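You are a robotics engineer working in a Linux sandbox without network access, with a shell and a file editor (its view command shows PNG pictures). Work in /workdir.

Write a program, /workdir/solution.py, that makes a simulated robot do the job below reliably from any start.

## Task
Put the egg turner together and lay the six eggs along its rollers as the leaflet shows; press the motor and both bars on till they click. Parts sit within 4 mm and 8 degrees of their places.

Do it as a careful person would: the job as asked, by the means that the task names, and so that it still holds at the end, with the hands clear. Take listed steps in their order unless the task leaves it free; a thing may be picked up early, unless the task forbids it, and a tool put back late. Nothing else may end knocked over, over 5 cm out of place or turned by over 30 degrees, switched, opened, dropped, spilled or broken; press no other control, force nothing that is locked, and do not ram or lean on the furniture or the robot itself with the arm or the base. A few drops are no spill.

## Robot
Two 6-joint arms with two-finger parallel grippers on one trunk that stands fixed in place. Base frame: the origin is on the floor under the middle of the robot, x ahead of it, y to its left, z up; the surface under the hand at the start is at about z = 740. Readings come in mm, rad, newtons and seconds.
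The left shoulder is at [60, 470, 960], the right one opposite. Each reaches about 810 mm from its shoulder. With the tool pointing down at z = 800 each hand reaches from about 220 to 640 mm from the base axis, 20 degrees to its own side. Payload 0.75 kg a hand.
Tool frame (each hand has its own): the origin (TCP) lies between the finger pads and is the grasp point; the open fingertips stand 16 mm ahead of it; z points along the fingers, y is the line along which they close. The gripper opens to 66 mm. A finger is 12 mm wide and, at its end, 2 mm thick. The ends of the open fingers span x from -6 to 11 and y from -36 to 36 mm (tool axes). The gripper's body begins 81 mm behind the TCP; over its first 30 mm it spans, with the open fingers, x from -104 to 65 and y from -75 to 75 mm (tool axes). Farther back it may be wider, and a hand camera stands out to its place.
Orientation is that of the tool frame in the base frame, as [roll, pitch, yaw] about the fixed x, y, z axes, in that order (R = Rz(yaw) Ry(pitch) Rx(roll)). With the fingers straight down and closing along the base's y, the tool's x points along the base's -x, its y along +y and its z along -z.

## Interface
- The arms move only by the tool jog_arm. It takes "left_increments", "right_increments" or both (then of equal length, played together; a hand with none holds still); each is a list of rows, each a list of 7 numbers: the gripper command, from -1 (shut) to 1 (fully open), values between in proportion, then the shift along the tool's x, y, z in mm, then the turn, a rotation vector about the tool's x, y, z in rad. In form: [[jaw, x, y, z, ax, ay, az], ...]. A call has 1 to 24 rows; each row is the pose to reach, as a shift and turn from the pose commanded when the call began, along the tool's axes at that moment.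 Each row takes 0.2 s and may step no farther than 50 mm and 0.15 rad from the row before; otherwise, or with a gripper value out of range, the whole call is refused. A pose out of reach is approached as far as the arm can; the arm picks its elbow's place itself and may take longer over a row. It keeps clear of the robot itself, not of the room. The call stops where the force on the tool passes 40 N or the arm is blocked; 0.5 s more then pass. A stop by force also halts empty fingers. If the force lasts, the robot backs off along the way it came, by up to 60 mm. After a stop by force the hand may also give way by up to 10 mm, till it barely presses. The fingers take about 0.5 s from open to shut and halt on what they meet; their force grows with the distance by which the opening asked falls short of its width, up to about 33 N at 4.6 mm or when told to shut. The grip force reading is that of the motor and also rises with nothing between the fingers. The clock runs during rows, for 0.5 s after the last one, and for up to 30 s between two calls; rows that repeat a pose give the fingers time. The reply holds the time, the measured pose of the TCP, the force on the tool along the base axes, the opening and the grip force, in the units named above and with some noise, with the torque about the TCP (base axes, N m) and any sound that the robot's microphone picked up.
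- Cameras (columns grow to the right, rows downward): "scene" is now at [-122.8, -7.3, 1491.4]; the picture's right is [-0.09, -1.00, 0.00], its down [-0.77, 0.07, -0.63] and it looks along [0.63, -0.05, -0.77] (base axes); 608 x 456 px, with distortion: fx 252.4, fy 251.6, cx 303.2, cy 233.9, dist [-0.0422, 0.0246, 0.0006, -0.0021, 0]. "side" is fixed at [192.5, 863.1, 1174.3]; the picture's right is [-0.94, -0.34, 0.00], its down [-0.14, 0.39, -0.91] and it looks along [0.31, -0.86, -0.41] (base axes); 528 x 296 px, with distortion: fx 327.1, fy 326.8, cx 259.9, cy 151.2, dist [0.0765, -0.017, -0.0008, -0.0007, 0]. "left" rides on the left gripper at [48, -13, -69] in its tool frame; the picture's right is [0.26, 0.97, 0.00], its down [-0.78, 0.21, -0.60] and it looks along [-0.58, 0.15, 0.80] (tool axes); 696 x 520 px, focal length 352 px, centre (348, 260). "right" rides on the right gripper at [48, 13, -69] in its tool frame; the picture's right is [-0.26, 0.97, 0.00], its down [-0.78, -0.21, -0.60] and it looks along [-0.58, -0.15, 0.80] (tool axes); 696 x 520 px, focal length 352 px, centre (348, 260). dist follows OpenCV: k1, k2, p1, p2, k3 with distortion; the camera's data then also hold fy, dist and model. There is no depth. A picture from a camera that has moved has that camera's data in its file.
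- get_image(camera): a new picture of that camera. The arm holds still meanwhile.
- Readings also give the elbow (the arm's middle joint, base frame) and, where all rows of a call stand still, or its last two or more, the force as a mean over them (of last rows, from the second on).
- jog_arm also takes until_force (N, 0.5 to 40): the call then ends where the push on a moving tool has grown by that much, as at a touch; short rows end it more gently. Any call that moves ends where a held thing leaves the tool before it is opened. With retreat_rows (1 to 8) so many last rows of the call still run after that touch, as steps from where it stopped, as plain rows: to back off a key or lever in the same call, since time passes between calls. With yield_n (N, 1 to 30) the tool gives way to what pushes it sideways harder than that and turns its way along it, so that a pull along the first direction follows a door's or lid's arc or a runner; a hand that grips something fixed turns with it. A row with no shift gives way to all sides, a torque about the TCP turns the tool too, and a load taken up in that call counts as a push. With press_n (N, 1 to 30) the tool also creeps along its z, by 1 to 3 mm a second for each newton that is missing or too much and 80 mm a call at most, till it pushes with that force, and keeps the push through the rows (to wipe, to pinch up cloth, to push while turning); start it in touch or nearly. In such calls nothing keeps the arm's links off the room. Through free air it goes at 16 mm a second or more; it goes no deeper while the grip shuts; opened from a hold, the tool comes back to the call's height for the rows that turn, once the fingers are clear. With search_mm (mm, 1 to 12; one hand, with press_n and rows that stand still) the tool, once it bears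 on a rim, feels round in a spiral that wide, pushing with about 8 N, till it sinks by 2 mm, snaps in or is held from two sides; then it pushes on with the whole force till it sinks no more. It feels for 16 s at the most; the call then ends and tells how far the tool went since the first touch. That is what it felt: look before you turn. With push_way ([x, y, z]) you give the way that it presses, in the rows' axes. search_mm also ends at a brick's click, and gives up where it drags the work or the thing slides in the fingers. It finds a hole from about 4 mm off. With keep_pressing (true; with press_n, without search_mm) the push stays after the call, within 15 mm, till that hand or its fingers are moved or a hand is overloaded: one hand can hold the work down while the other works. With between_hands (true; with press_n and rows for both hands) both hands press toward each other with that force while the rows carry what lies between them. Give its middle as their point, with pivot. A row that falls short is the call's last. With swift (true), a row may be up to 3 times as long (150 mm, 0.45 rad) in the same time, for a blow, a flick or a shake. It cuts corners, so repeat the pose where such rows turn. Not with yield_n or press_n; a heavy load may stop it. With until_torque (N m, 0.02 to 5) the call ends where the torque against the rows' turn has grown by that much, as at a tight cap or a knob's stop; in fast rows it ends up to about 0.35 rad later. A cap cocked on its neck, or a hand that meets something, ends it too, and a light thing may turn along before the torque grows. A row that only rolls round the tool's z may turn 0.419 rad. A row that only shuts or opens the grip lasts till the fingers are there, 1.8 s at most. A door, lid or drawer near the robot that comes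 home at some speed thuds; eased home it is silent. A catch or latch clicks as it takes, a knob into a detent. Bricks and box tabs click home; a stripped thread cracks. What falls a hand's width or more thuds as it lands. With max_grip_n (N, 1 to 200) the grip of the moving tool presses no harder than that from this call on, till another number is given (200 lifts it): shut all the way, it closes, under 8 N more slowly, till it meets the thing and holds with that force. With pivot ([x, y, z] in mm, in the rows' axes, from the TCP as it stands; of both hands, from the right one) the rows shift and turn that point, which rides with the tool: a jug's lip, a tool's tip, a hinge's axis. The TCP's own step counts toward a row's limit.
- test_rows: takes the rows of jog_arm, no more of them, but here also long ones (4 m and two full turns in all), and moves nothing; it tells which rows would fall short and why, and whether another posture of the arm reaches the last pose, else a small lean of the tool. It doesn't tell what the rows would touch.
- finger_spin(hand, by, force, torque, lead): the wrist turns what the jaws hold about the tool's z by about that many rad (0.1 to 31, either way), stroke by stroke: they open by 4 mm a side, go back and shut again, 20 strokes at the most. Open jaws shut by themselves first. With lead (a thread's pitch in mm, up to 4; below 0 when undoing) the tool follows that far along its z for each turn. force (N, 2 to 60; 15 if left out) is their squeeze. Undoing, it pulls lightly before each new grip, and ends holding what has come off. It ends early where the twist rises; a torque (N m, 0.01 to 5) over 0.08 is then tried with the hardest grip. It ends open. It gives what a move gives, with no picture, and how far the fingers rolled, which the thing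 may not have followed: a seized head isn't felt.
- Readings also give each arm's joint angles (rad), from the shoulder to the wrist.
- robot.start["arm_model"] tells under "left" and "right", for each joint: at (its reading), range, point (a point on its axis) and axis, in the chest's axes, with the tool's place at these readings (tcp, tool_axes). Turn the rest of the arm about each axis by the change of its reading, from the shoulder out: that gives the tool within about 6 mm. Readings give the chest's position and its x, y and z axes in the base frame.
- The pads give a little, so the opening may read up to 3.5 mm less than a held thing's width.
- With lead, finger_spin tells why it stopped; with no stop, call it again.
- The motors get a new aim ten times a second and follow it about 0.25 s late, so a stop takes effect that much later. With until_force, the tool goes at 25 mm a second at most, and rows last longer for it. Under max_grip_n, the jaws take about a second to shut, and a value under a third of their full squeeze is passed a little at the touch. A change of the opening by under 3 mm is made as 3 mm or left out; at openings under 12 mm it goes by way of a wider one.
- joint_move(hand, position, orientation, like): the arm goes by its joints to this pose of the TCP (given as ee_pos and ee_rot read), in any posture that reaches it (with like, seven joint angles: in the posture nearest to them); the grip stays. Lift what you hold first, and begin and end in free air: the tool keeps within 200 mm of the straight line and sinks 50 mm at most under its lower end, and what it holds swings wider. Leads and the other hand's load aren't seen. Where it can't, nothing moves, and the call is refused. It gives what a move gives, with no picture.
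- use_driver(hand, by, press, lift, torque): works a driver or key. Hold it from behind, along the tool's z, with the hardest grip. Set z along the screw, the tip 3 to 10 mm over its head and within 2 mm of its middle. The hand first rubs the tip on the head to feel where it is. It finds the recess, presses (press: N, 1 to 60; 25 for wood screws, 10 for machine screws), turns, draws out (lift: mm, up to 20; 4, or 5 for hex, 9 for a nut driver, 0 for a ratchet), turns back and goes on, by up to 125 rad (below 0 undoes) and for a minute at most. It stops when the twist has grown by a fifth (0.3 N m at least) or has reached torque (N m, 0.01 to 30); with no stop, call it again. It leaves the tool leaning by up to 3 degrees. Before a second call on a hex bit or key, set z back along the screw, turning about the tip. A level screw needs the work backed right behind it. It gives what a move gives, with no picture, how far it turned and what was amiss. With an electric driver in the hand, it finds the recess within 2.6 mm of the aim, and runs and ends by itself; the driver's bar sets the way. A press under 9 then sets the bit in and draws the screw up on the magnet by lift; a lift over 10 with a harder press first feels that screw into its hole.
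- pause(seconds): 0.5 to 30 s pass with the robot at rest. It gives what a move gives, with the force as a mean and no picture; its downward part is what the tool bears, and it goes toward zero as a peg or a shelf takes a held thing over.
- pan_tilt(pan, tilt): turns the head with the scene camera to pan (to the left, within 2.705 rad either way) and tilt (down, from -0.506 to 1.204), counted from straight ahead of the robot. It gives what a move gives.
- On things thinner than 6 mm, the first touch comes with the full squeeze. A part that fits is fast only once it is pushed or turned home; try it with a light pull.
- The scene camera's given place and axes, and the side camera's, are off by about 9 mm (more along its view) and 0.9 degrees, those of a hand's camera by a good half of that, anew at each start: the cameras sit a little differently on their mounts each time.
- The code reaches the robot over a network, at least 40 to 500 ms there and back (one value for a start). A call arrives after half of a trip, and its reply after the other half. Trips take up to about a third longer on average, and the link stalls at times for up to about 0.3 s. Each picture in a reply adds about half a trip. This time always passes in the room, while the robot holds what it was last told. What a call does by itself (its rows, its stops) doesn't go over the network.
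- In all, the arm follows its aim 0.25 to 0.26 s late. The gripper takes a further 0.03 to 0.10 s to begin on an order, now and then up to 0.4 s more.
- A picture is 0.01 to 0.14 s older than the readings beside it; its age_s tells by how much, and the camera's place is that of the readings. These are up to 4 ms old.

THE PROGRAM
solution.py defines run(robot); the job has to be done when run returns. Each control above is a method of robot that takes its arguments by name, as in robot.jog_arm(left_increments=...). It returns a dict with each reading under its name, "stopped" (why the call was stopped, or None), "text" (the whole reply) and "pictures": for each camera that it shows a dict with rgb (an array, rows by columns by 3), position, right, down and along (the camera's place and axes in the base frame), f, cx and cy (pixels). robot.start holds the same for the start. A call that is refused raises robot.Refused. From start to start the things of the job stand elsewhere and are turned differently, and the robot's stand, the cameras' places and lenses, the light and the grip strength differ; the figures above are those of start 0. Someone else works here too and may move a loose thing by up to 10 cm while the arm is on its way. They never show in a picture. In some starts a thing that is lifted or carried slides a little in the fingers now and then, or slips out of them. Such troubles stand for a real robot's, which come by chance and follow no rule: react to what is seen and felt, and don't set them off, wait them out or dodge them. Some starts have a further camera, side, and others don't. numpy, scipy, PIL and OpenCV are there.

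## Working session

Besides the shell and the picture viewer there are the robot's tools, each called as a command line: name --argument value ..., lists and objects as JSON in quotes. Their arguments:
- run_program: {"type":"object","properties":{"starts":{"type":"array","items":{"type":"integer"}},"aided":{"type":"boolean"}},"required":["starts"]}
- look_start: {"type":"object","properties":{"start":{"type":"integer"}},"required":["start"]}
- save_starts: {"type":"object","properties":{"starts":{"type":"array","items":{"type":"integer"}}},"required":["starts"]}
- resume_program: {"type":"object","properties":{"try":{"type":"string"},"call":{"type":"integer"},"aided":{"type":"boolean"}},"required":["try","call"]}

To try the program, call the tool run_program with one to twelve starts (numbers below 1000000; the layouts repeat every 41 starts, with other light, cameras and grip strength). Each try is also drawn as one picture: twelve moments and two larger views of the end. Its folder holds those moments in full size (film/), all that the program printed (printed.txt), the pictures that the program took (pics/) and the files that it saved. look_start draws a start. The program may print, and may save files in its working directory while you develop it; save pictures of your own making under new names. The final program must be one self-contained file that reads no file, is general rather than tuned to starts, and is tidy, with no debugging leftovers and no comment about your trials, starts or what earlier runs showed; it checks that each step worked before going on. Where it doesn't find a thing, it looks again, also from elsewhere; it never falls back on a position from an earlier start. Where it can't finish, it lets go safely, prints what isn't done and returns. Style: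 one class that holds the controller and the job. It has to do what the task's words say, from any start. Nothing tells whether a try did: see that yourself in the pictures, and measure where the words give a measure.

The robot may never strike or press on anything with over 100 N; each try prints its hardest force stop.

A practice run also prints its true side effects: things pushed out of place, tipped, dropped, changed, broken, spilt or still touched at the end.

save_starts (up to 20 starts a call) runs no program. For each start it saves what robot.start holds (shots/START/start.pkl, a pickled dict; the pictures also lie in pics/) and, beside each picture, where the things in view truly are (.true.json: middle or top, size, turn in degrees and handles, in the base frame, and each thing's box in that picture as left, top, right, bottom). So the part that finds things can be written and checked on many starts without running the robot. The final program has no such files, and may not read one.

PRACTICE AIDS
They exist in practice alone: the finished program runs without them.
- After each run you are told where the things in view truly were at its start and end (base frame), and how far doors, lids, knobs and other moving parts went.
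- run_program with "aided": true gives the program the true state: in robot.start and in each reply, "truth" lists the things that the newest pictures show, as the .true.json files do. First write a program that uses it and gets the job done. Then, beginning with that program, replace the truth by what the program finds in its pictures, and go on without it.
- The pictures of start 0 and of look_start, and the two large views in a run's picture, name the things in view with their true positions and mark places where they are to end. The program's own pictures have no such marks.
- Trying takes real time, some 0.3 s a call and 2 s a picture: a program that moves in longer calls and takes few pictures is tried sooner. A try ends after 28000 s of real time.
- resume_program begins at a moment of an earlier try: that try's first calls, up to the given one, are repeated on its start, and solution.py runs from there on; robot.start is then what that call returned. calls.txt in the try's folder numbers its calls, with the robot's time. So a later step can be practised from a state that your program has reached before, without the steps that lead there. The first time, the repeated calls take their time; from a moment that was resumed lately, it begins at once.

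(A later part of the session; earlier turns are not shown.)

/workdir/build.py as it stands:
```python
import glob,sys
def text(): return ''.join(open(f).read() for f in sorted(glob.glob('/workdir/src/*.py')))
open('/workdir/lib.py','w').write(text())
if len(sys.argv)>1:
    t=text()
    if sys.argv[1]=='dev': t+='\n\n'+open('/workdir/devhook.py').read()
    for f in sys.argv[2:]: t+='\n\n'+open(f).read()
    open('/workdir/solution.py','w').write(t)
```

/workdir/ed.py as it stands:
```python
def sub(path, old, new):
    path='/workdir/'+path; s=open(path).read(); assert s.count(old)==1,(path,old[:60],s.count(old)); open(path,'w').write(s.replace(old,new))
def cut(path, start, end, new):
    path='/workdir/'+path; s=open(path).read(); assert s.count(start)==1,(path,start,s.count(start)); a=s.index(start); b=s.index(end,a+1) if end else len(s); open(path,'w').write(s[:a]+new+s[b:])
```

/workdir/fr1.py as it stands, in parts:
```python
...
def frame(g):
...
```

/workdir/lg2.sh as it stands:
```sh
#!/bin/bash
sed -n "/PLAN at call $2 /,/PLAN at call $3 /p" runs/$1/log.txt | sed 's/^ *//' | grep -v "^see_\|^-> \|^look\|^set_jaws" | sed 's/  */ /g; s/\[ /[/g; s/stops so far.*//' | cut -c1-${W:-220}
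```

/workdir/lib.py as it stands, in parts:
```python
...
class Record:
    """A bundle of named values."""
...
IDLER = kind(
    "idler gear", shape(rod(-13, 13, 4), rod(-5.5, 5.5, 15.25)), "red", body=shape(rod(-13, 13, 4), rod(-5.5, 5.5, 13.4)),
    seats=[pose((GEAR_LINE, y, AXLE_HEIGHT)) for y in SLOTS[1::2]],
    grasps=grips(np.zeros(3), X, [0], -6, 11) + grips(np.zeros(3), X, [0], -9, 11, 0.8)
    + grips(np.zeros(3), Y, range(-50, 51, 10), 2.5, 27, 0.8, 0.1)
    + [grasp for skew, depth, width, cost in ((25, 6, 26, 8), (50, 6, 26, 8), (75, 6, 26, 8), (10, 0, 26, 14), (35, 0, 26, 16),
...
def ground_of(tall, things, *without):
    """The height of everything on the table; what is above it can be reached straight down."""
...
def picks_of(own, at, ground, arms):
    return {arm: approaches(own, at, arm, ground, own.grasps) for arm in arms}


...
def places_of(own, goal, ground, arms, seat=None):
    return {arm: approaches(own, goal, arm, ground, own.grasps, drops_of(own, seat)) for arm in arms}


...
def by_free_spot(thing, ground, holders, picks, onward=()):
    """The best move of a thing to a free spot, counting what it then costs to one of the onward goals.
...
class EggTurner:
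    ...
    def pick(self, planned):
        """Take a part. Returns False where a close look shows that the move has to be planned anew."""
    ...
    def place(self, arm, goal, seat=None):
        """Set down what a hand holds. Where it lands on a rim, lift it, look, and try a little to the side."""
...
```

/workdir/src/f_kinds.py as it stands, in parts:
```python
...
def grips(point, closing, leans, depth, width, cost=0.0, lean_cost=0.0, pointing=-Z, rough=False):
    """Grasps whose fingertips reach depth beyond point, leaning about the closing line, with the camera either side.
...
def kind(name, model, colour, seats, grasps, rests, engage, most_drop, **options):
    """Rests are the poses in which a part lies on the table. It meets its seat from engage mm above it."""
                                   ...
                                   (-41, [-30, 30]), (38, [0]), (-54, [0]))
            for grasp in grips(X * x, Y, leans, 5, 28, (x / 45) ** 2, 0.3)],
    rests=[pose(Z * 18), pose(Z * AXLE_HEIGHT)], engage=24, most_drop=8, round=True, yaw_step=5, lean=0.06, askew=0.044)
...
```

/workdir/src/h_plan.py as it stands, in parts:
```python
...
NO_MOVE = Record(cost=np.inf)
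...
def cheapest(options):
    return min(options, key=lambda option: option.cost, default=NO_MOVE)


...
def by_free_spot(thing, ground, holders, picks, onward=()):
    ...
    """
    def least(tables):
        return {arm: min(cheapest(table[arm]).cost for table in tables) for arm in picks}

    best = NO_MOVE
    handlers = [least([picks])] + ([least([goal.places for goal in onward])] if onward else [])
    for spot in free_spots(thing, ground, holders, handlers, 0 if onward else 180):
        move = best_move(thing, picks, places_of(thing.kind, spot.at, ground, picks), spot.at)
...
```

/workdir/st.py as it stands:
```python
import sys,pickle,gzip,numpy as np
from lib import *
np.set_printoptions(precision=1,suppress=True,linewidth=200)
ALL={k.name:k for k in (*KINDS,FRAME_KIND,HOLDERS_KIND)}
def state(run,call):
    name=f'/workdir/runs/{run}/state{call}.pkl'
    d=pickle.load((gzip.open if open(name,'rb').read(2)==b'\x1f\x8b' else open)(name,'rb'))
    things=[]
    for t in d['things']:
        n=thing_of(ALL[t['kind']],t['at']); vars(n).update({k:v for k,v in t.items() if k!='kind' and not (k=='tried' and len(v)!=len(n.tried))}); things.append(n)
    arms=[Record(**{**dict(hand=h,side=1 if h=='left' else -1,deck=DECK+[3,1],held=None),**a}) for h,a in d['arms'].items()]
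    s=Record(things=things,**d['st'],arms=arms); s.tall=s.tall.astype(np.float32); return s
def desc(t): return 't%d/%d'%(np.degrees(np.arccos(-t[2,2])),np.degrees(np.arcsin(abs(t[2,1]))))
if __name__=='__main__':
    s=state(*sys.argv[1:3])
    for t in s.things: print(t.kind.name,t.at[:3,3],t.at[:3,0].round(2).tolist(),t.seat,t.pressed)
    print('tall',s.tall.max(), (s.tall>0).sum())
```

View /workdir/runs/038_start34/film.png

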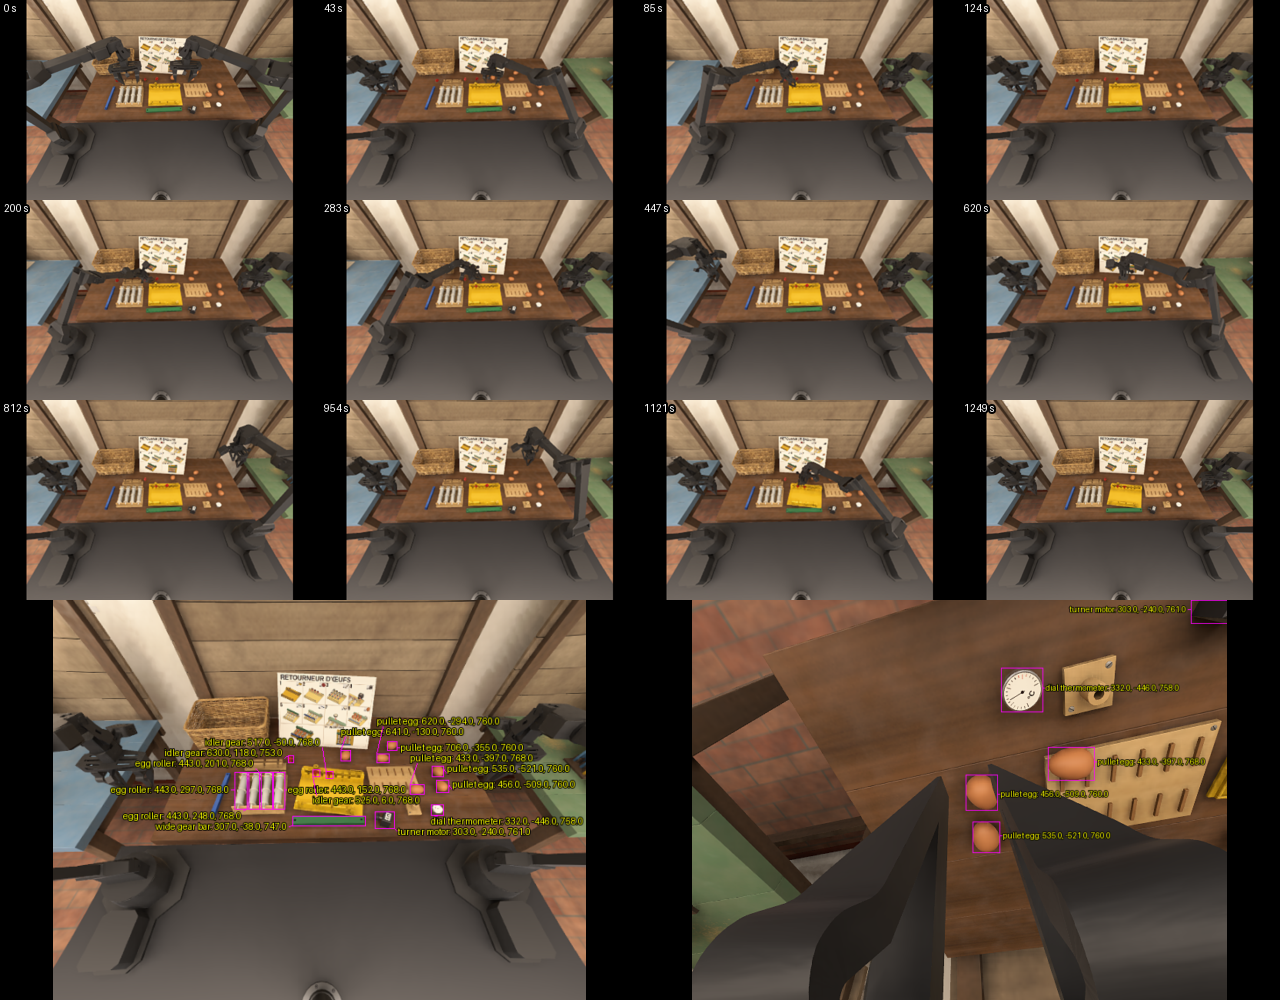

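```bash
cd /workdir && awk '/PLAN at call 135/{f=1} f' runs/038_start34/log.txt | grep  "PLAN\|SEEN\|FOUND\|!!\|^pick\|^place\|BACKED\|stopped" | cut -c1-200 | head -60;  ./lg2.sh 038_start34 423 451 | cut -c1-170 | head -60
```

```text
PLAN at call 135 idler gear move(right idler gear[527.3 -40.9 768. ] [526.4 -96.6 768. ] g2 c28.2 pick15.0 o17 place0.5 l1.9) seat0 8.7s
pick move(right idler gear[527.3 -40.9 768. ] [526.4 -96.6 768. ] g2 c28.2 pick15.0 o17 place0.5 l1.9) seat0 (t=300)
    SEEN True idler gear[528.8 -40.6 768. ] x [1.0, -0.01, -0.0] seat 1 TRUE [524, -36, 768] yaw 90 tilt 11
  SEEN True idler gear[528.7 -41.  768.1] x [1.0, -0.01, -0.0] seat 1 TRUE [524, -36, 768] yaw 90 tilt 11
place right <[526.4 -96.6 768. ] t179> 0 (t=353)
    #154 jog_arm r 12 F [4.6 3.1 1. ] w 0.0 25.0 stopped in row 10 (right hand): the held thing left the tool; the commanded pose is now the measured one 
    !! the idler gear slipped out of the fingers
  !! the idler gear slipped out of the fingers
!! STEP Lost the idler gear slipped out of the fingers 
    SEEN True idler gear[529.1  15.5 768. ] x [1.0, 0.01, 0.0] seat 2 TRUE [524, 20, 768] yaw -90 tilt 79
  FOUND wide bar[314.8 -39.8 740.2] x [1.0, 0.03, 0.01] TRUE [312, -38, 747] yaw -88 tilt 0
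  FOUND narrow bar[443.8 384.6 741.2] x [0.09, 0.99, -0.06] 
  FOUND roller[449.  245.  768.9] x [1.0, -0.01, -0.0] TRUE [443, 248, 768] yaw -90 tilt 8
  FOUND roller[449.5 293.9 769. ] x [1.0, -0.01, -0.0] TRUE [443, 297, 768] yaw -90 tilt 8
  FOUND roller[448.5 197.7 768.8] x [1.0, -0.01, -0.0] TRUE [443, 201, 768] yaw -90 tilt 8
  FOUND roller[448.1 149.  769.1] x [1.0, -0.01, -0.0] TRUE [443, 152, 768] yaw -90 tilt 8
  FOUND egg[ 707.6 -362.   759.5] x [0.48, -0.88, -0.02] TRUE [706, -355, 760] yaw -149 tilt 0 pitch 0
  FOUND egg[ 644.9 -136.2  759.8] x [0.89, -0.46, -0.02] TRUE [641, -130, 760] yaw -116 tilt 0 pitch 0
  FOUND egg[ 621.5 -300.   759.6] x [-0.1, -1.0, 0.0] TRUE [620, -294, 760] yaw 175 tilt 0 pitch 0
  FOUND egg[ 534.4 -525.7  760.9] x [-1.0, -0.1, 0.01] TRUE [535, -521, 760] yaw 96 tilt 0 pitch 0
  FOUND egg[ 455.1 -513.   761.2] x [0.97, 0.26, 0.0] TRUE [456, -509, 760] yaw -75 tilt 0 pitch 0
  FOUND egg[ 433.7 -400.8  768.5] x [-0.19, -0.98, 0.0] TRUE [433, -397, 768] yaw 169 tilt 0 pitch 0
  FOUND idler gear[635.8 112.6 754.2] x [0.11, 0.99, -0.04] TRUE [630, 118, 753] yaw -5 tilt 0
  FOUND motor[ 299.8 -253.1  740.1] x [-0.41, -0.91, 0.0] TRUE [303, -240, 761] yaw 157 tilt 0
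  FOUND thermometer[ 333.1 -448.7  768.8] x [-0.05, 0.01, 1.0] TRUE [332, -446, 758] yaw 151 tilt 0
  FOUND idler gear[532.5 -69.6 770.4] x [-0.68, 0.14, -0.72] TRUE [524, -69, 782] yaw 38 tilt 108
PLAN at call 285 idler gear move(right idler gear[532.5 -69.6 770.4] [ 389.6 -533.1  753.4] g141 c49.8 pick23.0 o25 place2.1 l0.5) seatNone 9.2s
pick move(right idler gear[532.5 -69.6 770.4] [ 389.6 -533.1  753.4] g141 c49.8 pick23.0 o25 place2.1 l0.5) seatNone (t=639)
    SEEN True idler gear[535.9 -67.2 771.1] x [-0.6, 0.18, -0.78] seat None TRUE [524, -69, 782] yaw 38 tilt 108
  SEEN False idler gear[535.9 -67.2 771.1] x [-0.6, 0.18, -0.78] seat None TRUE [524, -69, 782] yaw 38 tilt 108
  !! the idler gear is not where it was
!! STEP Lost the idler gear is not where it was 
    SEEN True idler gear[529.1  15.5 768. ] x [1.0, 0.01, 0.0] seat 2 TRUE [524, 20, 768] yaw -90 tilt 79
  FOUND wide bar[314.9 -39.9 740.7] x [1.0, 0.02, 0.0] TRUE [312, -38, 747] yaw -88 tilt 0
  FOUND narrow bar[443.8 384.4 741.3] x [0.09, 0.99, -0.06] 
  FOUND roller[448.2 149.  769.3] x [1.0, -0.01, -0.0] TRUE [443, 152, 768] yaw -90 tilt 8
  FOUND roller[449.1 245.1 769.3] x [1.0, -0.01, -0.0] TRUE [443, 248, 768] yaw -90 tilt 8
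  FOUND roller[449.5 293.9 769.2] x [1.0, -0.01, 0.0] TRUE [443, 297, 768] yaw -90 tilt 8
  FOUND roller[448.6 197.9 769.2] x [1.0, -0.01, -0.0] TRUE [443, 201, 768] yaw -90 tilt 8
  FOUND egg[ 707.6 -362.   759.5] x [0.48, -0.88, -0.03] TRUE [706, -355, 760] yaw -149 tilt 0 pitch 0
  FOUND egg[ 645.1 -136.1  759.6] x [0.89, -0.46, -0.01] TRUE [641, -130, 760] yaw -116 tilt 0 pitch 0
  FOUND egg[ 621.3 -299.9  759.9] x [-0.11, -0.99, 0.01] TRUE [620, -294, 760] yaw 175 tilt 0 pitch 0
  FOUND egg[ 534.2 -525.8  761.8] x [-1.0, -0.09, 0.01] TRUE [535, -521, 760] yaw 96 tilt 0 pitch 0
  FOUND egg[ 455.1 -513.1  761.9] x [0.97, 0.26, 0.0] TRUE [456, -509, 760] yaw -75 tilt 0 pitch 0
  FOUND egg[ 433.5 -400.9  768.5] x [-0.19, -0.98, 0.0] TRUE [433, -397, 768] yaw 169 tilt 0 pitch 0
  FOUND idler gear[636.4 112.2 753.4] x [0.11, 0.99, -0.04] TRUE [630, 118, 753] yaw -5 tilt 0
  FOUND motor[ 300.3 -253.1  740.9] x [-0.41, -0.91, 0.0] TRUE [303, -240, 761] yaw 157 tilt 0
  FOUND thermometer[ 333.3 -448.9  769.5] x [-0.04, -0.0, 1.0] TRUE [332, -446, 758] yaw 151 tilt 0
  FOUND idler gear[529.8 -70.7 772.8] x [-0.05, -0.52, -0.85] TRUE [524, -69, 782] yaw 38 tilt 108
PLAN at call 423 idler gear move(right idler gear[529.8 -70.7 772.8] [ 392.1 -293.1  753.4] g140 c37.3 pick10.6 o30 place2.1 l0.5) seatNone 9.2s
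pick move(right idler gear[529.8 -70.7 772.8] [ 392.1 -293.1  753.4] g140 c37.3 pick10.6 o30 place2.1 l0.5) seatNone (t=960)
    SEEN True idler gear[529.5 -71.9 778.9] x [-0.04, -0.49, -0.87] seat None TRUE [524, -69, 782] yaw 38 tilt 108
  SEEN True idler gear[530.4 -67.7 778.8] x [-0.09, -0.65, -0.75] seat None TRUE [524, -69, 782] yaw 38 tilt 108
    !! the right hand met something on its way
  !! the right hand met something on its way
!! STEP Trouble the right hand met something on its way 
    SEEN True idler gear[ 389.4 -293.   753.4] x [1.0, 0.01, 0.0] seat None TRUE [382, -289, 752] yaw -42 tilt 112
PLAN at call 451 idler gear move(right idler gear[ 389.4 -293.   753.4] [528.6 -40.8 768. ] g0 c1.3 pick0.0 o23 place1.3 l5.6) seat1 1.1s
pick move(right idler gear[ 389.4 -293.   753.4] [528.6 -40.8 768. ] g0 c1.3 pick0.0 o23 place1.3 l5.6) seat1 (t=1027)
    SEEN True idler gear[ 383.6 -292.7  752.8] x [-0.65, 0.05, -0.75] seat None TRUE [382, -289, 752] yaw -42 tilt 112
PLAN at call 423 idler gear move(right idler gear[529.8 -70.7 772.8] [392.1 -293.1 753.4] g140 c37.3 pick10.6 o30 place2.1 l0.5) seatNone 9.2s
pick move(right idler gear[529.8 -70.7 772.8] [392.1 -293.1 753.4] g140 c37.3 pick10.6 o30 place2.1 l0.5) seatNone (t=960)
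#424 jog_arm r 1 F [5. 1. -0.3] w 66.0 0.1 
travel right <[539.7 -108.4 865. ] t28> (t=974)
#425 jog_arm r 16 F [-9.5 -3.3 -1.5] w 66.0 0.1 
#426 jog_arm r 16 F [-9.3 -5.3 0. ] w 66.0 0.0 
miss [0.8 -0.1 0.2] [2.5 0.1 0.5]
glide right <[539.7 -108.4 840.5] t28> (t=982)
#427 jog_arm r 7 F [2.8 0.5 2.3] w 66.0 0.0 
miss [-0.4 -0. -0.8] [1.9 -1.3 1.4]
recognise idler gear[529.8 -70.7 772.8] V140 (t=984)
refit F20 idler gear V140 s0.70 n100 [-0.2 -1.1 5.3] [1.8 -0.2 1.1]
refit F21 idler gear V140 s0.78 n104 [-0.1 -0.1 0.7] [1. -0. -1.1]
SEEN True idler gear[529.5 -71.9 778.9] x [-0.04, -0.49, -0.87] seat None TRUE [524, -69, 782] yaw 38 tilt 108
travel right <[527.9 -75.6 819.3] t31> (t=984)
#429 jog_arm r 21 F [7.1 4.2 -2.5] w 66.0 0.0 
miss [-0.3 0.1 1.6] [-4.5 -4.6 2.9]
refit F22 idler gear V141 s0.84 n107 [-0.2 0.5 2. ] [3.9 -0.4 2.5]
SEEN True idler gear[530.4 -67.7 778.8] x [-0.09, -0.65, -0.75] seat None TRUE [524, -69, 782] yaw 38 tilt 108
#431 jog_arm r 1 F [6.3 4. -2.2] w 31.9 0.0 
line_up right <[529.3 -68.7 810.7] t19> [[3.5 0. 16. ]] 1.00 (t=991)
glide right <[529.3 -68.7 815.2] t19> 
#432 jog_arm r 9 F [-7.2 -6.2 0.7] w 31.9 0.0 
miss [-0.5 -0.1 -0.7] [-0.9 -2.1 0.8]
lower right <[529.3 -68.7 792.7] t19> (t=993)
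glide right <[529.3 -68.7 792.7] t19> 
#433 jog_arm r 8 F [0.9 1.3 1.5] w 31.9 0.7 
miss [-0. -0.4 0.9] [0.4 -3.8 0.4]
glide right <[529.3 -68.7 791.8] t19> 
#434 jog_arm r 3 F [-8.1 -6.3 1.3] w 31.9 0.1 
miss [-0.6 -0.6 -0.5] [-5.2 3.1 2.7]
#435 jog_arm r 1 F [-6.1 -5.3 2.1] w 27.7 33.1 
glide right <[528.3 -69. 828.9] t19> (t=998)
#436 jog_arm r 10 F [4.8 4.8 -11. ] w 25.7 32.6 
!! the right hand met something on its way
!! the right hand met something on its way
!! STEP Trouble the right hand met something on its way 
glide right <[521.6 -74.5 865. ] t16> (t=1001)
#437 jog_arm r 10 F [3.7 1.4 -3. ] w 25.1 32.8 
miss [0.5 -0.1 0.3] [0.6 -1.6 -3.7]
put_aside right (t=1003)
place right <[392.1 -293.1 753.4] t180> (t=1003)
take_command right 
#438 joint_move r 0 F [8.8 6.7 0.1] w 25.1 32.9 
travel right <[400.4 -293.2 865. ] t30> 
#439 jog_arm r 24 F [6.7 2.3 -3.5] w 25.1 33.3 
miss [-0.7 -0. -4.3] [-2. 7.2 2.8]
glide right <[400.4 -293.2 821. ] t30> 
#440 jog_arm r 10 F [2.2 1.2 3. ] w 25.1 32.5 
miss [0.3 -0.4 -0.4] [-2. 1.2 -1.9]
refit F23 idler gear V142 s0.35 n60 [0.4 -0.2 0.8] [-0. -0.2 0.1]
travel right <[397.5 -293.1 784.4] t28> 
#442 jog_arm r 5 F [1.8 1.3 1.7] w 25.1 32.9 
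miss [1.6 -0.4 -0.1] [1.6 -2.1 3.1]
refit F24 idler gear V143 s0.46 n59 [-0.1 -0.1 -0.2] [-0. -0.1 0. ]
line_up right <[397.6 -293. 776.6] t28> arr 0.70 
glide right <[397.6 -293. 781.1] t28> 
#444 jog_arm r 4 F [2.2 0.2 1.2] w 25.1 32.8 
miss [0.8 0.2 -0.1] [-3.6 -8.9 -1.2]
glide right <[397.6 -293. 779.6] t28> 
```

```bash
cd /workdir && awk '/PLAN at call 451/{f=1} f' runs/038_start34/log.txt | grep  "PLAN\|SEEN\|FOUND\|!!\|^pick\|^place\|BACKED\|stopped\|set_frame\|see_frame" | cut -c1-200 | head -40;  ./lg2.sh 038_start34 479 497 | cut -c1-170 | tail -42; python st.py 038_start34 479 | head -3
```

```text
PLAN at call 451 idler gear move(right idler gear[ 389.4 -293.   753.4] [528.6 -40.8 768. ] g0 c1.3 pick0.0 o23 place1.3 l5.6) seat1 1.1s
pick move(right idler gear[ 389.4 -293.   753.4] [528.6 -40.8 768. ] g0 c1.3 pick0.0 o23 place1.3 l5.6) seat1 (t=1027)
    SEEN True idler gear[ 383.6 -292.7  752.8] x [-0.65, 0.05, -0.75] seat None TRUE [382, -289, 752] yaw -42 tilt 112
  SEEN True idler gear[ 383.4 -293.   752.8] x [-0.66, 0.01, -0.75] seat None TRUE [382, -289, 752] yaw -42 tilt 112
place right <[528.6 -40.8 768. ] t179> 1 (t=1052)
  see_frame V147 (t=1068)
  see_frame V147 15 (t=1068)
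  see_frame V148 (t=1070)
  see_frame V149 (t=1082)
  SEEN True idler gear[521.5 -54.  768. ] x [0.99, -0.16, 0.0] seat 1 TRUE [517, -50, 768] yaw 81 tilt 124
PLAN at call 479 idler gear move(right idler gear[529.7   1.9 768. ] [ 511.4 -109.   768. ] g3 c40.4 pick27.6 o17 place0.3 l1.0) seat0 8.4s
pick move(right idler gear[529.7   1.9 768. ] [ 511.4 -109.   768. ] g3 c40.4 pick27.6 o17 place0.3 l1.0) seat0 (t=1085)
  see_frame V150 (t=1109)
    SEEN True idler gear[530.1   1.2 768. ] x [0.99, -0.15, -0.0] seat 2 TRUE [525, 5, 768] yaw -98 tilt 56
  SEEN True idler gear[530.   1. 768.] x [0.99, -0.16, -0.0] seat 2 TRUE [525, 5, 768] yaw -98 tilt 56
  !! the fingers met something beside the idler gear
!! STEP Trouble the fingers met something beside the idler gear 
PLAN at call 497 idler gear move(right idler gear[530.   1. 768.] [ 511.5 -109.3  768. ] g3 c40.9 pick26.0 o17 place0.3 l1.0) seat0 8.4s
pick move(right idler gear[530.   1. 768.] [ 511.5 -109.3  768. ] g3 c40.9 pick26.0 o17 place0.3 l1.0) seat0 (t=1131)
  see_frame V152 (t=1144)
    SEEN True idler gear[530.3   1.2 768. ] x [0.99, -0.15, -0.0] seat 2 TRUE [525, 5, 768] yaw -98 tilt 56
  SEEN True idler gear[530.2   0.8 768.1] x [0.99, -0.14, -0.0] seat 2 TRUE [525, 5, 768] yaw -98 tilt 56
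  !! the fingers met something beside the idler gear
!! STEP Trouble the fingers met something beside the idler gear 
PLAN at call 512 idler gear move(right idler gear[530.2   0.8 768.1] [ 511.7 -109.2  768. ] g3 c41.1 pick26.1 o17 place0.3 l1.0) seat0 8.4s
pick move(right idler gear[530.2   0.8 768.1] [ 511.7 -109.2  768. ] g3 c41.1 pick26.1 o17 place0.3 l1.0) seat0 (t=1165)
  see_frame V154 (t=1178)
    SEEN True idler gear[530.2   1.  768. ] x [0.99, -0.15, 0.0] seat 2 TRUE [525, 5, 768] yaw -98 tilt 56
  SEEN True idler gear[530.2   0.9 768. ] x [0.99, -0.15, -0.0] seat 2 TRUE [525, 5, 768] yaw -98 tilt 56
  !! the fingers met something beside the idler gear
!! STEP Trouble the fingers met something beside the idler gear 
PLAN at call 529 idler gear move(right idler gear[530.2   0.9 768. ] [ 511.7 -109.4  768. ] g3 c45.1 pick26.0 o17 place0.3 l1.0) seat0 8.3s
pick move(right idler gear[530.2   0.9 768. ] [ 511.7 -109.4  768. ] g3 c45.1 pick26.0 o17 place0.3 l1.0) seat0 (t=1202)
  see_frame V156 (t=1214)
    SEEN True idler gear[530.3   1.2 768. ] x [0.99, -0.15, -0.0] seat 2 TRUE [525, 5, 768] yaw -98 tilt 56
  SEEN True idler gear[530.2   0.9 768.1] x [0.99, -0.15, -0.0] seat 2 TRUE [525, 5, 768] yaw -98 tilt 56
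  !! the fingers met something beside the idler gear
!! STEP Trouble the fingers met something beside the idler gear 
#485 jog_arm r 7 F [-10.5 -8.2 1. ] w 66.0 0.1 
miss [0.8 -0.9 0.5] [-1.5 -1.3 2.9]
refit F36 idler gear V151 s0.90 n136 [0.5 -0.2 1.5] [-0.2 -1.5 -0.5]
SEEN True idler gear[530. 1. 768.] x [0.99, -0.16, -0.0] seat 2 TRUE [525, 5, 768] yaw -98 tilt 56
#487 jog_arm r 1 F [-3.3 -3.3 1.1] w 17.4 0.0 
line_up right <[528. -11.7 799.2] t22> [[3.5 0. 16. ]] 1.00 (t=1113)
glide right <[528. -11.7 803.7] t22> 
#488 jog_arm r 4 F [0.3 0.3 -2.8] w 17.4 0.1 
miss [1. -0.3 2.1] [-3.9 0.3 -0.6]
glide right <[528. -11.7 802.2] t22> 
#489 jog_arm r 4 F [5.8 4.7 -2.2] w 17.4 0.0 
miss [0.3 -0.3 1.5] [-2.5 -2.9 -0.6]
lower right <[528. -11.7 789.8] t22> (t=1116)
glide right <[528. -11.7 789.8] t22> 
#490 jog_arm r 7 F [2. 0.2 5.7] w 17.4 0.0 
miss [0.7 0.3 3.2] [4.6 -2.3 -3.3]
glide right <[528. -11.7 786.6] t22> 
#491 jog_arm r 5 F [-4.5 -5.4 4.5] w 17.4 0.6 
miss [1.7 0.9 6.7] [3.5 -9.7 0.9]
line_up right <[528. -11.7 799.2] t22> [[3.5 0. 16. ]] 1.00 (t=1119)
glide right <[528. -11.7 803.7] t22> 
#492 jog_arm r 7 F [8.7 8.2 -1.9] w 17.4 0.1 
miss [1.3 1. 4.9] [4.7 -7.7 -4. ]
glide right <[528. -11.7 802.2] t22> 
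#493 jog_arm r 6 F [-6.3 -6.6 1.1] w 17.4 0.2 
miss [-1.1 -0.7 -2.4] [1.3 7.8 -3.6]
glide right <[528. -11.7 800.7] t22> 
#494 jog_arm r 3 F [-0.7 -0.9 0.4] w 17.4 0.1 
miss [0.3 -0.3 -0.6] [-2.5 -3. 1.1]
lower right <[528. -11.7 789.8] t22> (t=1125)
glide right <[528. -11.7 789.8] t22> 
#495 jog_arm r 6 F [4.2 2.6 11.2] w 17.2 0.1 
miss [1.3 -0.3 3.2] [6.8 -1.7 -4. ]
glide right <[528. -11.7 786.6] t22> 
#496 jog_arm r 5 F [-9.5 -8.5 4.4] w 17.4 0.9 
miss [2.4 0.4 6.4] [3.2 -5.9 0.8]
!! the fingers met something beside the idler gear
!! STEP Trouble the fingers met something beside the idler gear 
glide right <[528.3 -13.3 865. ] t22> (t=1128)
#497 jog_arm r 11 F [-1.1 -0.1 -2.7] w 17.4 0.1 
miss [-0.9 -0.2 0.6] [-3.8 0.8 5. ]
PLAN at call 497 idler gear move(right idler gear[530. 1. 768.] [511.5 -109.3 768. ] g3 c40.9 pick26.0 o17 place0.3 l1.0) seat0 8.4s
frame [460.6 -58.1 740. ] [0.99, -0.16, 0.0] None False
holders [469.6 -53.9 740. ] [1.0, -0.01, 0.0] None False
idler gear [529.7   1.9 768. ] [0.99, -0.14, 0.0] 2 False
```

```bash
cd /workdir && cat > t16.py <<'E'
from st import *
import time
for a in sys.argv[1:]:
    run,call=a.split('@')
    s=state(run,call); own=IDLER
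    mine=[t for t in s.things if t.kind is own]
    empty=[k for k in range(3) if all(t.seat!=k for t in mine)]
    print(a,'frame',s.frame[:3,3],'empty',empty)
    for t in mine:
        g=ground_of(s.tall,s.things,t)
        picks=picks_of(own,t.at,g,s.arms)
        print(' ',t.at[:3,3],t.seat,{h.hand:['%d:%.1f %s l%.1f'%(k,p[k].cost,desc(p[k].tool),p[k].lift) for k in np.argsort([x.cost for x in p])[:3]] for h,p in picks.items()})
        if t.seat is None:
            goals=[Record(seat=k,at=s.frame@own.seats[k],places=places_of(own,s.frame@own.seats[k],g,s.arms,k)) for k in empty]
            m=by_free_spot(t,g,s.things[1].at,picks,goals)
            print('    free spot',m.cost, *( (m.arm.hand,m.goal[:3,3],m.grasp,m.pick.cost,m.place.cost) if np.isfinite(m.cost) else ()))
E
python t16.py 038_start34@135 038_start34@479 038_start32@102 038_start31@135 038_start38@134
```

```text
038_start34@135 frame [468.6 -53.9 740. ] empty [0]
  [527.3 -40.9 768. ] 1 {'left': ['147:36.1 t37/7 l2.6', '146:36.9 t37/7 l2.6', '145:39.1 t45/15 l2.7'], 'right': ['3:15.0 t15/0 l1.0', '2:15.0 t15/0 l1.0', '117:22.8 t9/0 l1.3']}
  [528.2  15.6 768. ] 2 {'left': ['3:26.0 t22/0 l1.9', '2:26.0 t22/0 l1.9', '130:31.8 t15/3 l2.7'], 'right': ['136:35.1 t23/3 l3.1', '2:38.4 t30/0 l3.0', '3:38.4 t30/0 l3.0']}
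  [635.9 112.4 753.9] None {'left': ['118:1.2 t30/2 l0.0', '136:1.2 t31/1 l0.0', '116:1.3 t32/3 l0.0'], 'right': ['0:inf t2/2 l0.0', '1:inf t2/2 l0.0', '2:inf t2/2 l0.0']}
    free spot 144.56430303740953 left [400.  466.8 753.4] 0 2.08159091925498 0.028352404971533636
038_start34@479 frame [460.6 -58.1 740. ] empty [0]
  [529.7   1.9 768. ] 2 {'left': ['149:34.9 t23/3 l3.1', '148:35.1 t23/3 l3.1', '130:38.4 t22/1 l3.3'], 'right': ['3:27.6 t22/0 l2.0', '2:27.6 t22/0 l2.0', '136:34.9 t23/3 l3.1']}
  [636.4 112.2 753.4] None {'left': ['118:1.2 t30/2 l0.0', '136:1.3 t31/1 l0.0', '116:1.4 t32/3 l0.0'], 'right': ['0:inf t2/2 l0.0', '1:inf t2/2 l0.0', '2:inf t2/2 l0.0']}
    free spot 112.75122275767849 left [400.  466.8 753.4] 0 2.092757901473046 0.028352404971533636
  [521.5 -54.  768. ] 1 {'left': ['147:46.3 t37/7 l3.7', '146:46.3 t37/7 l3.7', '145:51.1 t36/22 l4.1'], 'right': ['3:7.0 t7/0 l0.1', '2:7.0 t7/0 l0.1', '117:17.1 t10/0 l1.3']}
038_start32@102 frame [466.9 -99.9 740. ] empty [0, 1]
  [516.8 344.2 753.3] None {'left': ['0:0.0 t0/0 l0.0', '1:0.0 t0/0 l0.0', '2:0.0 t0/0 l0.0'], 'right': ['0:inf t0/0 l0.0', '1:inf t0/0 l0.0', '2:inf t0/0 l0.0']}
    free spot 95.89009519080643 left [429.5 339.9 753.4] 0 0.01651411353208782 0.027873088280764825
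  [638.1 310.  753.2] None {'left': ['151:0.4 t10/1 l0.0', '131:0.5 t16/5 l0.0', '133:0.5 t17/0 l0.0'], 'right': ['0:inf t1/1 l0.0', '1:inf t1/1 l0.0', '2:inf t1/1 l0.0']}
    free spot 96.77369278620499 left [429.5 339.9 753.4] 1 0.8961768231581462 0.027873088280764825
  [525.7 -30.4 768. ] 2 {'left': ['147:36.3 t37/7 l2.7', '146:37.3 t37/7 l2.7', '149:38.4 t23/3 l3.1'], 'right': ['3:17.9 t15/0 l1.0', '2:17.9 t15/0 l1.0', '119:18.7 t9/5 l0.6']}
038_start31@135 frame [465.4 -51.2 740. ] empty [0]
  [524.2 -37.4 768. ] 1 {'left': ['147:43.4 t32/11 l3.4', '130:44.3 t30/0 l3.9', '131:46.1 t30/0 l3.9'], 'right': ['3:14.8 t15/0 l0.9', '2:14.8 t15/0 l0.9', '119:18.4 t9/5 l1.3']}
  [525.3  18.2 768. ] 2 {'left': ['3:24.4 t22/0 l1.9', '2:24.4 t22/0 l1.9', '130:31.9 t15/3 l2.8'], 'right': ['136:34.9 t23/3 l3.1', '2:37.6 t30/0 l3.0', '3:37.6 t30/0 l3.0']}
  [635.2 219.6 753.2] None {'left': ['133:0.6 t17/0 l0.0', '151:0.6 t17/2 l0.0', '132:0.7 t20/6 l0.0'], 'right': ['0:inf t1/1 l0.0', '1:inf t1/1 l0.0', '2:inf t1/1 l0.0']}
    free spot 99.5564792111349 left [395.9 469.4 753.4] 0 1.433764307735085 0.027799886090452707
038_start38@134 frame [468.   -4.9 740. ] empty [2]
  [526.1   9.1 768. ] 1 {'left': ['3:25.9 t22/0 l2.0', '2:25.9 t22/0 l2.0', '149:26.6 t23/3 l1.8'], 'right': ['136:26.9 t23/3 l1.8', '137:27.6 t23/3 l1.8', '138:32.1 t37/7 l2.2']}
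  [526.  -47.6 768. ] 0 {'left': ['147:36.6 t37/7 l2.7', '145:38.3 t45/15 l3.2', '149:43.5 t29/0 l3.3'], 'right': ['3:13.7 t15/0 l1.0', '2:13.7 t15/0 l1.0', '119:15.3 t9/5 l0.6']}
  [624.4 -25.  753.6] None {'left': ['125:101.9 t49/16 l8.7', '121:114.4 t51/21 l9.9', '127:131.9 t50/11 l11.7'], 'right': ['140:4.3 t38/30 l0.0', '94:5.7 t35/8 l0.0', '23:5.8 t46/0 l0.0']}
    free spot 16.514885862277588 right [427.8 -84.  761.4] 23 5.750657879730687 1.497216152768518
```

```bash
cd /workdir && python - <<'E'
from ed import sub
sub('src/h_plan.py', '''    def least(tables):
        return {arm: min(cheapest(table[arm]).cost for table in tables) for arm in picks}

    best = NO_MOVE
    handlers = [least([picks])] + ([least([goal.places for goal in onward])] if onward else [])
''','''    fine = [k for k, grasp in enumerate(thing.kind.grasps) if not grasp.rough]
    best, handlers = NO_MOVE, [{arm: cheapest(picks[arm]).cost for arm in picks}]
    if onward:
        handlers.append({arm: min(goal.places[arm][k].cost for goal in onward for k in fine) for arm in picks})
''')
sub('src/f_kinds.py', '''            for grasp in grips(X * x, Y, leans, 5, 28, (x / 45) ** 2, 0.3)],''','''            for grasp in grips(X * x, Y, leans, 5, 28, (x / 45) ** 2, 0.3)] + grips(X * 76.1, X, [0], -6, 11, 8, rough=True),''')
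E
python build.py; python t16.py 038_start34@135 038_start34@479 038_start32@102 038_start31@135 | grep "free\|frame"; for r in 038_start37 038_start24 038_start35; do echo == $r; grep  "PLAN.*idler\|SEEN.*idler\|FOUND idler\|!! STEP\|BACKED\|stopped" runs/$r/log.txt | grep -v "seat [012] TRUE" | cut -c1-170 | head -42; done
```

```text
038_start34@135 frame [468.6 -53.9 740. ] empty [0]
    free spot 9.345792112029562 left [395.  -13.1 761.4] 0 2.08159091925498 0.3826139276672488
038_start34@479 frame [460.6 -58.1 740. ] empty [0]
    free spot 9.114726670794987 left [395.  -13.1 761.4] 0 2.092757901473046 0.3826139276672488
038_start32@102 frame [466.9 -99.9 740. ] empty [0, 1]
    free spot 6.977037842745833 left [393.1 -19.9 761.4] 0 0.01651411353208782 0.40848092955318444
    free spot 7.856700552371891 left [393.1 -19.9 761.4] 1 0.8961768231581462 0.40848092955318444
038_start31@135 frame [465.4 -51.2 740. ] empty [0]
    free spot 8.670589223913181 left [391.4 -10.6 761.4] 1 1.433764307735085 0.37093385748544094
== 038_start37
  FOUND idler gear[654.7 228.9 754.2] x [0.99, -0.04, 0.09] TRUE [650, 232, 753] yaw 89 tilt 0
  FOUND idler gear[625.  275.2 754.1] x [0.94, 0.35, 0.04] TRUE [620, 278, 753] yaw 109 tilt 0
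  FOUND idler gear[324.7 231.9 752.9] x [-0.31, -0.6, -0.74] TRUE [322, 233, 752] yaw -124 tilt 83
PLAN at call 70 idler gear move(left idler gear[625.  275.2 754.1] [526.7 -32.8 768. ] g0 c4.8 pick0.5 o23 place4.3 l8.5) seat2 1.8s
  SEEN False idler gear[654.7 228.9 754.2] x [0.99, -0.04, 0.09] seat None TRUE [650, 232, 753] yaw 89 tilt 0
    SEEN True idler gear[624.  275.3 753.4] x [0.95, 0.32, -0.0] seat None TRUE [620, 278, 753] yaw 109 tilt 0
  SEEN True idler gear[623.8 275.4 753.5] x [0.95, 0.32, -0.0] seat None TRUE [620, 278, 753] yaw 109 tilt 0
PLAN at call 101 idler gear move(right idler gear[525.6 -32.9 768. ] [ 525.2 -144.3  768. ] g3 c37.1 pick16.8 o17 place0.3 l1.0) seat0 16.4s
PLAN at call 134 idler gear move(left idler gear[654.7 228.9 754.2] [466.4 377.7 753.4] g11 c12.4 pick0.9 o39 place0.4 l0.5) seatNone 16.6s
    SEEN True idler gear[655.2 229.3 753.3] x [1.0, -0.02, 0.0] seat None TRUE [650, 232, 753] yaw 89 tilt 0
  SEEN True idler gear[654.8 229.3 753.4] x [1.0, -0.02, 0.0] seat None TRUE [650, 232, 753] yaw 89 tilt 0
  SEEN True idler gear[463.8 378.3 753.3] x [-0.0, 1.0, 0.0] seat None TRUE [459, 380, 753] yaw -180 tilt 11
PLAN at call 162 idler gear move(left idler gear[463.8 378.3 753.3] [526.9 -32.5 768. ] g1 c4.3 pick0.0 o23 place4.3 l8.5) seat2 1.6s
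    SEEN True idler gear[464.5 378.2 753.4] x [0.0, 1.0, 0.0] seat None TRUE [459, 380, 753] yaw -180 tilt 11
  SEEN True idler gear[464.6 378.3 753.5] x [0.0, 1.0, 0.0] seat None TRUE [459, 380, 753] yaw -180 tilt 11
PLAN at call 188 idler gear None 9.8s
!! STEP Lost no idler gear is seen that can be reached 
  FOUND idler gear[325.2 231.3 753.2] x [-0.25, 0.67, -0.7] TRUE [322, 233, 752] yaw -124 tilt 83
PLAN at call 237 idler gear None 9.8s
!! STEP Lost no idler gear is seen that can be reached 
  FOUND idler gear[326.1 232.5 755.6] x [-0.28, -0.66, -0.7] TRUE [322, 233, 752] yaw -124 tilt 83
PLAN at call 289 idler gear move(right idler gear[525.5 -32.3 768. ] [526.4 -88.8 768. ] g2 c54.8 pick20.0 o17 place0.6 l1.9) seat1 9.6s
PLAN at call 315 idler gear move(left idler gear[326.1 232.5 755.6] [396.7 418.3 753.4] g56 c20.3 pick0.6 o40 place1.5 l0.8) seatNone 9.9s
    SEEN True idler gear[326.3 231.2 752.8] x [-0.23, -0.61, -0.75] seat None TRUE [322, 233, 752] yaw -124 tilt 83
  SEEN True idler gear[326.5 231.1 752.7] x [-0.23, -0.62, -0.75] seat None TRUE [322, 233, 752] yaw -124 tilt 83
  SEEN True idler gear[400.9 414.4 753.4] x [0.75, 0.67, -0.0] seat None TRUE [399, 411, 753] yaw -46 tilt 169
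PLAN at call 344 idler gear move(left idler gear[400.9 414.4 753.4] [526.5 -32.5 768. ] g0 c4.2 pick0.0 o23 place4.2 l8.5) seat2 0.9s
    SEEN True idler gear[404.8 409.4 753.5] x [0.72, 0.7, 0.0] seat None TRUE [399, 411, 753] yaw -46 tilt 169
  SEEN True idler gear[405.  409.4 753.5] x [0.72, 0.7, 0.0] seat None TRUE [399, 411, 753] yaw -46 tilt 169
!! STEP Lost the thermometer is not where it was 
== 038_start24
  FOUND idler gear[616.4  48.3 753.3] x [0.18, 0.98, -0.03] TRUE [615, 51, 753] yaw 171 tilt 0
  FOUND idler gear[607.2 306.  753.1] x [-0.01, 1.0, -0.01] TRUE [605, 308, 753] yaw 1 tilt 0
  FOUND idler gear[625.2   2.  753.8] x [-0.97, 0.25, -0.05] TRUE [623, 4, 753] yaw 78 tilt 0
PLAN at call 70 idler gear move(right idler gear[625.2   2.  753.8] [ 495.8 -502.3  753.4] g120 c28.2 pick9.5 o21 place0.4 l0.5) seatNone 8.9s
  SEEN True idler gear[616.1  50.4 753.2] x [0.15, 0.99, 0.0] seat None TRUE [615, 51, 753] yaw 171 tilt 0
    SEEN True idler gear[623.8   2.2 753.2] x [-0.97, 0.25, -0.0] seat None TRUE [623, 4, 753] yaw 78 tilt 0
  SEEN True idler gear[624.    2.7 753.1] x [-0.98, 0.22, -0.0] seat None TRUE [623, 4, 753] yaw 78 tilt 0
!! STEP Trouble the fingers met something beside the idler gear 
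PLAN at call 88 idler gear move(left idler gear[624.    2.7 753.1] [393.2 458.  753.4] g144 c35.6 pick6.1 o35 place2.1 l0.5) seatNone 8.1s
  SEEN True idler gear[615.9  49.2 753.4] x [0.15, 0.99, 0.0] seat None TRUE [615, 51, 753] yaw 171 tilt 0
    SEEN True idler gear[624.3   1.9 753.3] x [-0.98, 0.22, -0.0] seat None TRUE [623, 4, 753] yaw 78 tilt 0
  SEEN True idler gear[623.7   2.1 753.3] x [-0.98, 0.22, -0.0] seat None TRUE [623, 4, 753] yaw 78 tilt 0
!! STEP Trouble the idler gear is not in the fingers 
PLAN at call 106 idler gear move(right idler gear[623.7   2.1 753.3] [ 495.8 -502.3  753.4] g128 c26.9 pick8.2 o23 place0.4 l0.5) seatNone 9.0s
  SEEN True idler gear[615.5  50.1 753.2] x [0.15, 0.99, -0.0] seat None TRUE [615, 51, 753] yaw 171 tilt 0
    SEEN False idler gear[623.7   2.1 753.3] x [-0.98, 0.22, -0.0] seat None TRUE [592, -28, 752] yaw -40 tilt 123
!! STEP Lost the idler gear is not where it was 
  FOUND idler gear[607.1 306.2 753.1] x [-0.02, 1.0, 0.01] TRUE [605, 308, 753] yaw 1 tilt 0
  FOUND idler gear[616.7  48.7 753.1] x [0.16, 0.99, -0.01] TRUE [615, 51, 753] yaw 171 tilt 0
  FOUND idler gear[592.8 -30.5 753.1] x [-0.64, -0.29, -0.71] TRUE [592, -28, 752] yaw -40 tilt 123
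PLAN at call 170 idler gear move(left idler gear[607.1 306.2 753.1] [524.9 -32.5 768. ] g0 c3.6 pick0.2 o23 place3.4 l8.5) seat2 1.4s
    SEEN True idler gear[606.5 305.9 753.4] x [-0.02, 1.0, 0.0] seat None TRUE [605, 308, 753] yaw 1 tilt 0
  SEEN True idler gear[606.5 306.  753.5] x [-0.02, 1.0, 0.0] seat None TRUE [605, 308, 753] yaw 1 tilt 0
PLAN at call 202 idler gear move(right idler gear[592.8 -30.5 753.1] [ 495.8 -502.3  753.4] g43 c20.8 pick6.4 o34 place0.1 l0.5) seatNone 15.9s
    SEEN True idler gear[592.1 -29.6 753.2] x [-0.65, -0.27, -0.71] seat None TRUE [592, -28, 752] yaw -40 tilt 123
  SEEN True idler gear[591.9 -29.6 752.8] x [-0.6, -0.26, -0.75] seat None TRUE [592, -28, 752] yaw -40 tilt 123
!! STEP Trouble the fingers met something beside the idler gear 
PLAN at call 220 idler gear move(right idler gear[591.9 -29.6 752.8] [ 495.8 -502.3  753.4] g124 c29.9 pick10.9 o31 place0.7 l0.5) seatNone 8.6s
    SEEN True idler gear[592.2 -28.1 752.9] x [-0.56, -0.34, -0.75] seat None TRUE [592, -26, 752] yaw -33 tilt 123
  SEEN True idler gear[592.5 -27.6 752.9] x [-0.56, -0.34, -0.75] seat None TRUE [592, -26, 752] yaw -33 tilt 123
  SEEN True idler gear[ 500.8 -503.2  753.3] x [-0.03, 1.0, 0.0] seat None TRUE [501, -501, 753] yaw 1 tilt 101
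PLAN at call 251 idler gear move(right idler gear[ 500.8 -503.2  753.3] [524.4 -88.2 768. ] g0 c0.7 pick0.0 o23 place0.7 l4.7) seat1 1.1s
    SEEN True idler gear[ 500.5 -502.7  753.4] x [-0.02, 1.0, -0.0] seat None TRUE [501, -501, 753] yaw 1 tilt 101
  SEEN True idler gear[ 500.5 -502.7  753.4] x [-0.01, 1.0, -0.0] seat None TRUE [501, -501, 753] yaw 1 tilt 101
PLAN at call 277 idler gear move(left idler gear[616.7  48.7 753.1] [392.  -22.  761.4] g0 c10.1 pick3.2 o23 place0.4 l0.5) seatNone 6.9s
    SEEN True idler gear[616.9  48.6 753.5] x [0.15, 0.99, 0.0] seat None TRUE [615, 51, 753] yaw 171 tilt 0
  SEEN True idler gear[617.3  48.8 753.5] x [0.15, 0.99, 0.0] seat None TRUE [615, 51, 753] yaw 171 tilt 0
  SEEN True idler gear[390.4 -24.4 761.4] x [1.0, 0.07, 0.0] seat None TRUE [390, -36, 761] yaw -91 tilt 111
PLAN at call 309 idler gear move(right idler gear[390.4 -24.4 761.4] [ 524.8 -144.1  768. ] g1 c0.5 pick0.2 o23 place0.3 l4.0) seat0 1.0s
    SEEN True idler gear[391.1 -38.3 761.4] x [-1.0, 0.01, 0.0] seat None TRUE [390, -36, 761] yaw -91 tilt 111
  SEEN True idler gear[390.9 -38.4 761.5] x [-1.0, 0.01, 0.0] seat None TRUE [390, -36, 761] yaw -91 tilt 111
== 038_start35
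  FOUND idler gear[568.9 -29.4 752.6] x [-0.61, -0.12, -0.79] TRUE [563, -27, 753] yaw 108 tilt 0
  FOUND idler gear[428.2  41.9 753.3] x [-0.58, 0.43, -0.7] TRUE [424, 45, 752] yaw -116 tilt 131
  FOUND idler gear[377.3 333.5 755. ] x [-0.05, 1.0, -0.05] TRUE [372, 336, 753] yaw 4 tilt 0
PLAN at call 71 idler gear move(right idler gear[568.9 -29.4 752.6] [ 478.1 -144.9  768. ] g18 c3.8 pick1.3 o40 place1.7 l11.0) seat0 1.9s
    SEEN True idler gear[567.1 -30.1 753.3] x [0.95, 0.3, 0.0] seat None TRUE [563, -27, 753] yaw 108 tilt 0
  SEEN True idler gear[568.  -29.9 753.3] x [0.95, 0.3, 0.0] seat None TRUE [563, -27, 753] yaw 108 tilt 0
PLAN at call 99 idler gear move(left idler gear[377.3 333.5 755. ] [477.7 -88.8 768. ] g1 c3.4 pick0.0 o24 place3.3 l8.5) seat1 1.5s
    SEEN True idler gear[377.8 333.9 753.4] x [-0.07, 1.0, -0.0] seat None TRUE [372, 336, 753] yaw 4 tilt 0
  SEEN False idler gear[377.8 333.9 753.4] x [-0.07, 1.0, -0.0] seat None TRUE [297, 354, 752] yaw -38 tilt 93
!! STEP Lost the idler gear is not where it was 
  FOUND idler gear[428.2  42.1 753.3] x [-0.61, 0.39, -0.69] TRUE [424, 45, 752] yaw -116 tilt 131
  FOUND idler gear[204.4 452.1 759.2] x [-0.3, 0.95, -0.05] TRUE [193, 454, 752] yaw -31 tilt 101
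PLAN at call 158 idler gear move(left idler gear[204.4 452.1 759.2] [478.2 -88.8 768. ] g1 c4.2 pick0.8 o24 place3.4 l8.5) seat1 1.6s
    SEEN True idler gear[202.9 453.7 753.4] x [0.72, 0.69, -0.0] seat None TRUE [193, 454, 752] yaw -31 tilt 101
  SEEN False idler gear[202.9 453.7 753.4] x [0.72, 0.69, -0.0] seat None TRUE [193, 454, 752] yaw -31 tilt 101
!! STEP Lost the idler gear is not where it was 
  FOUND idler gear[198.  454.1 752.6] x [-0.61, 0.14, -0.78] TRUE [193, 454, 752] yaw -31 tilt 101
  FOUND idler gear[428.1  41.6 753.2] x [-0.58, 0.39, -0.71] TRUE [424, 45, 752] yaw -116 tilt 131
PLAN at call 257 idler gear move(left idler gear[428.1  41.6 753.2] [478.4 -32.9 768. ] g21 c4.1 pick0.3 o39 place2.9 l12.9) seat2 1.8s
    SEEN True idler gear[429.4  42.4 752.8] x [-0.55, 0.36, -0.75] seat None TRUE [424, 45, 752] yaw -116 tilt 131
  SEEN True idler gear[429.3  42.4 752.8] x [-0.55, 0.36, -0.75] seat None TRUE [424, 45, 752] yaw -116 tilt 131
PLAN at call 288 idler gear move(left idler gear[198.  454.1 752.6] [382.  417.5 753.4] g109 c32.0 pick2.6 o35 place4.1 l1.5) seatNone 6.6s
    SEEN True idler gear[198.9 452.6 752.8] x [-0.33, 0.57, -0.75] seat None TRUE [193, 454, 752] yaw -31 tilt 101
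    !! the left arm was stopped
  !! the left arm was stopped
!! STEP Trouble the left arm was stopped 
PLAN at call 299 idler gear move(left idler gear[198.9 452.6 752.8] [382.  417.5 753.4] g55 c21.6 pick1.3 o40 place2.9 l0.7) seatNone 8.1s
    SEEN True idler gear[199.2 452.7 752.8] x [-0.37, 0.54, -0.75] seat None TRUE [193, 454, 752] yaw -31 tilt 101
    !! the left arm was stopped
  !! the left arm was stopped
!! STEP Trouble the left arm was stopped 
PLAN at call 310 idler gear move(left idler gear[199.2 452.7 752.8] [417.2 457.4 753.4] g57 c22.8 pick1.9 o40 place1.5 l0.8) seatNone 8.4s
    SEEN True idler gear[199.1 454.1 752.9] x [-0.32, 0.57, -0.75] seat None TRUE [193, 454, 752] yaw -31 tilt 101
    !! the left arm was stopped
  !! the left arm was stopped
!! STEP Trouble the left arm was stopped 
PLAN at call 320 idler gear move(left idler gear[199.1 454.1 752.9] [382.  417.5 753.4] g55 c23.5 pick1.2 o40 place2.9 l0.7) seatNone 9.0s
    SEEN True idler gear[199.  452.9 752.8] x [-0.37, 0.54, -0.75] seat None TRUE [193, 454, 752] yaw -31 tilt 101
    !! the left arm was stopped
  !! the left arm was stopped
!! STEP Trouble the left arm was stopped 
PLAN at call 331 idler gear move(left idler gear[199.  452.9 752.8] [382.2 457.5 753.4] g38 c25.4 pick6.0 o36 place2.0 l0.5) seatNone 8.5s
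```

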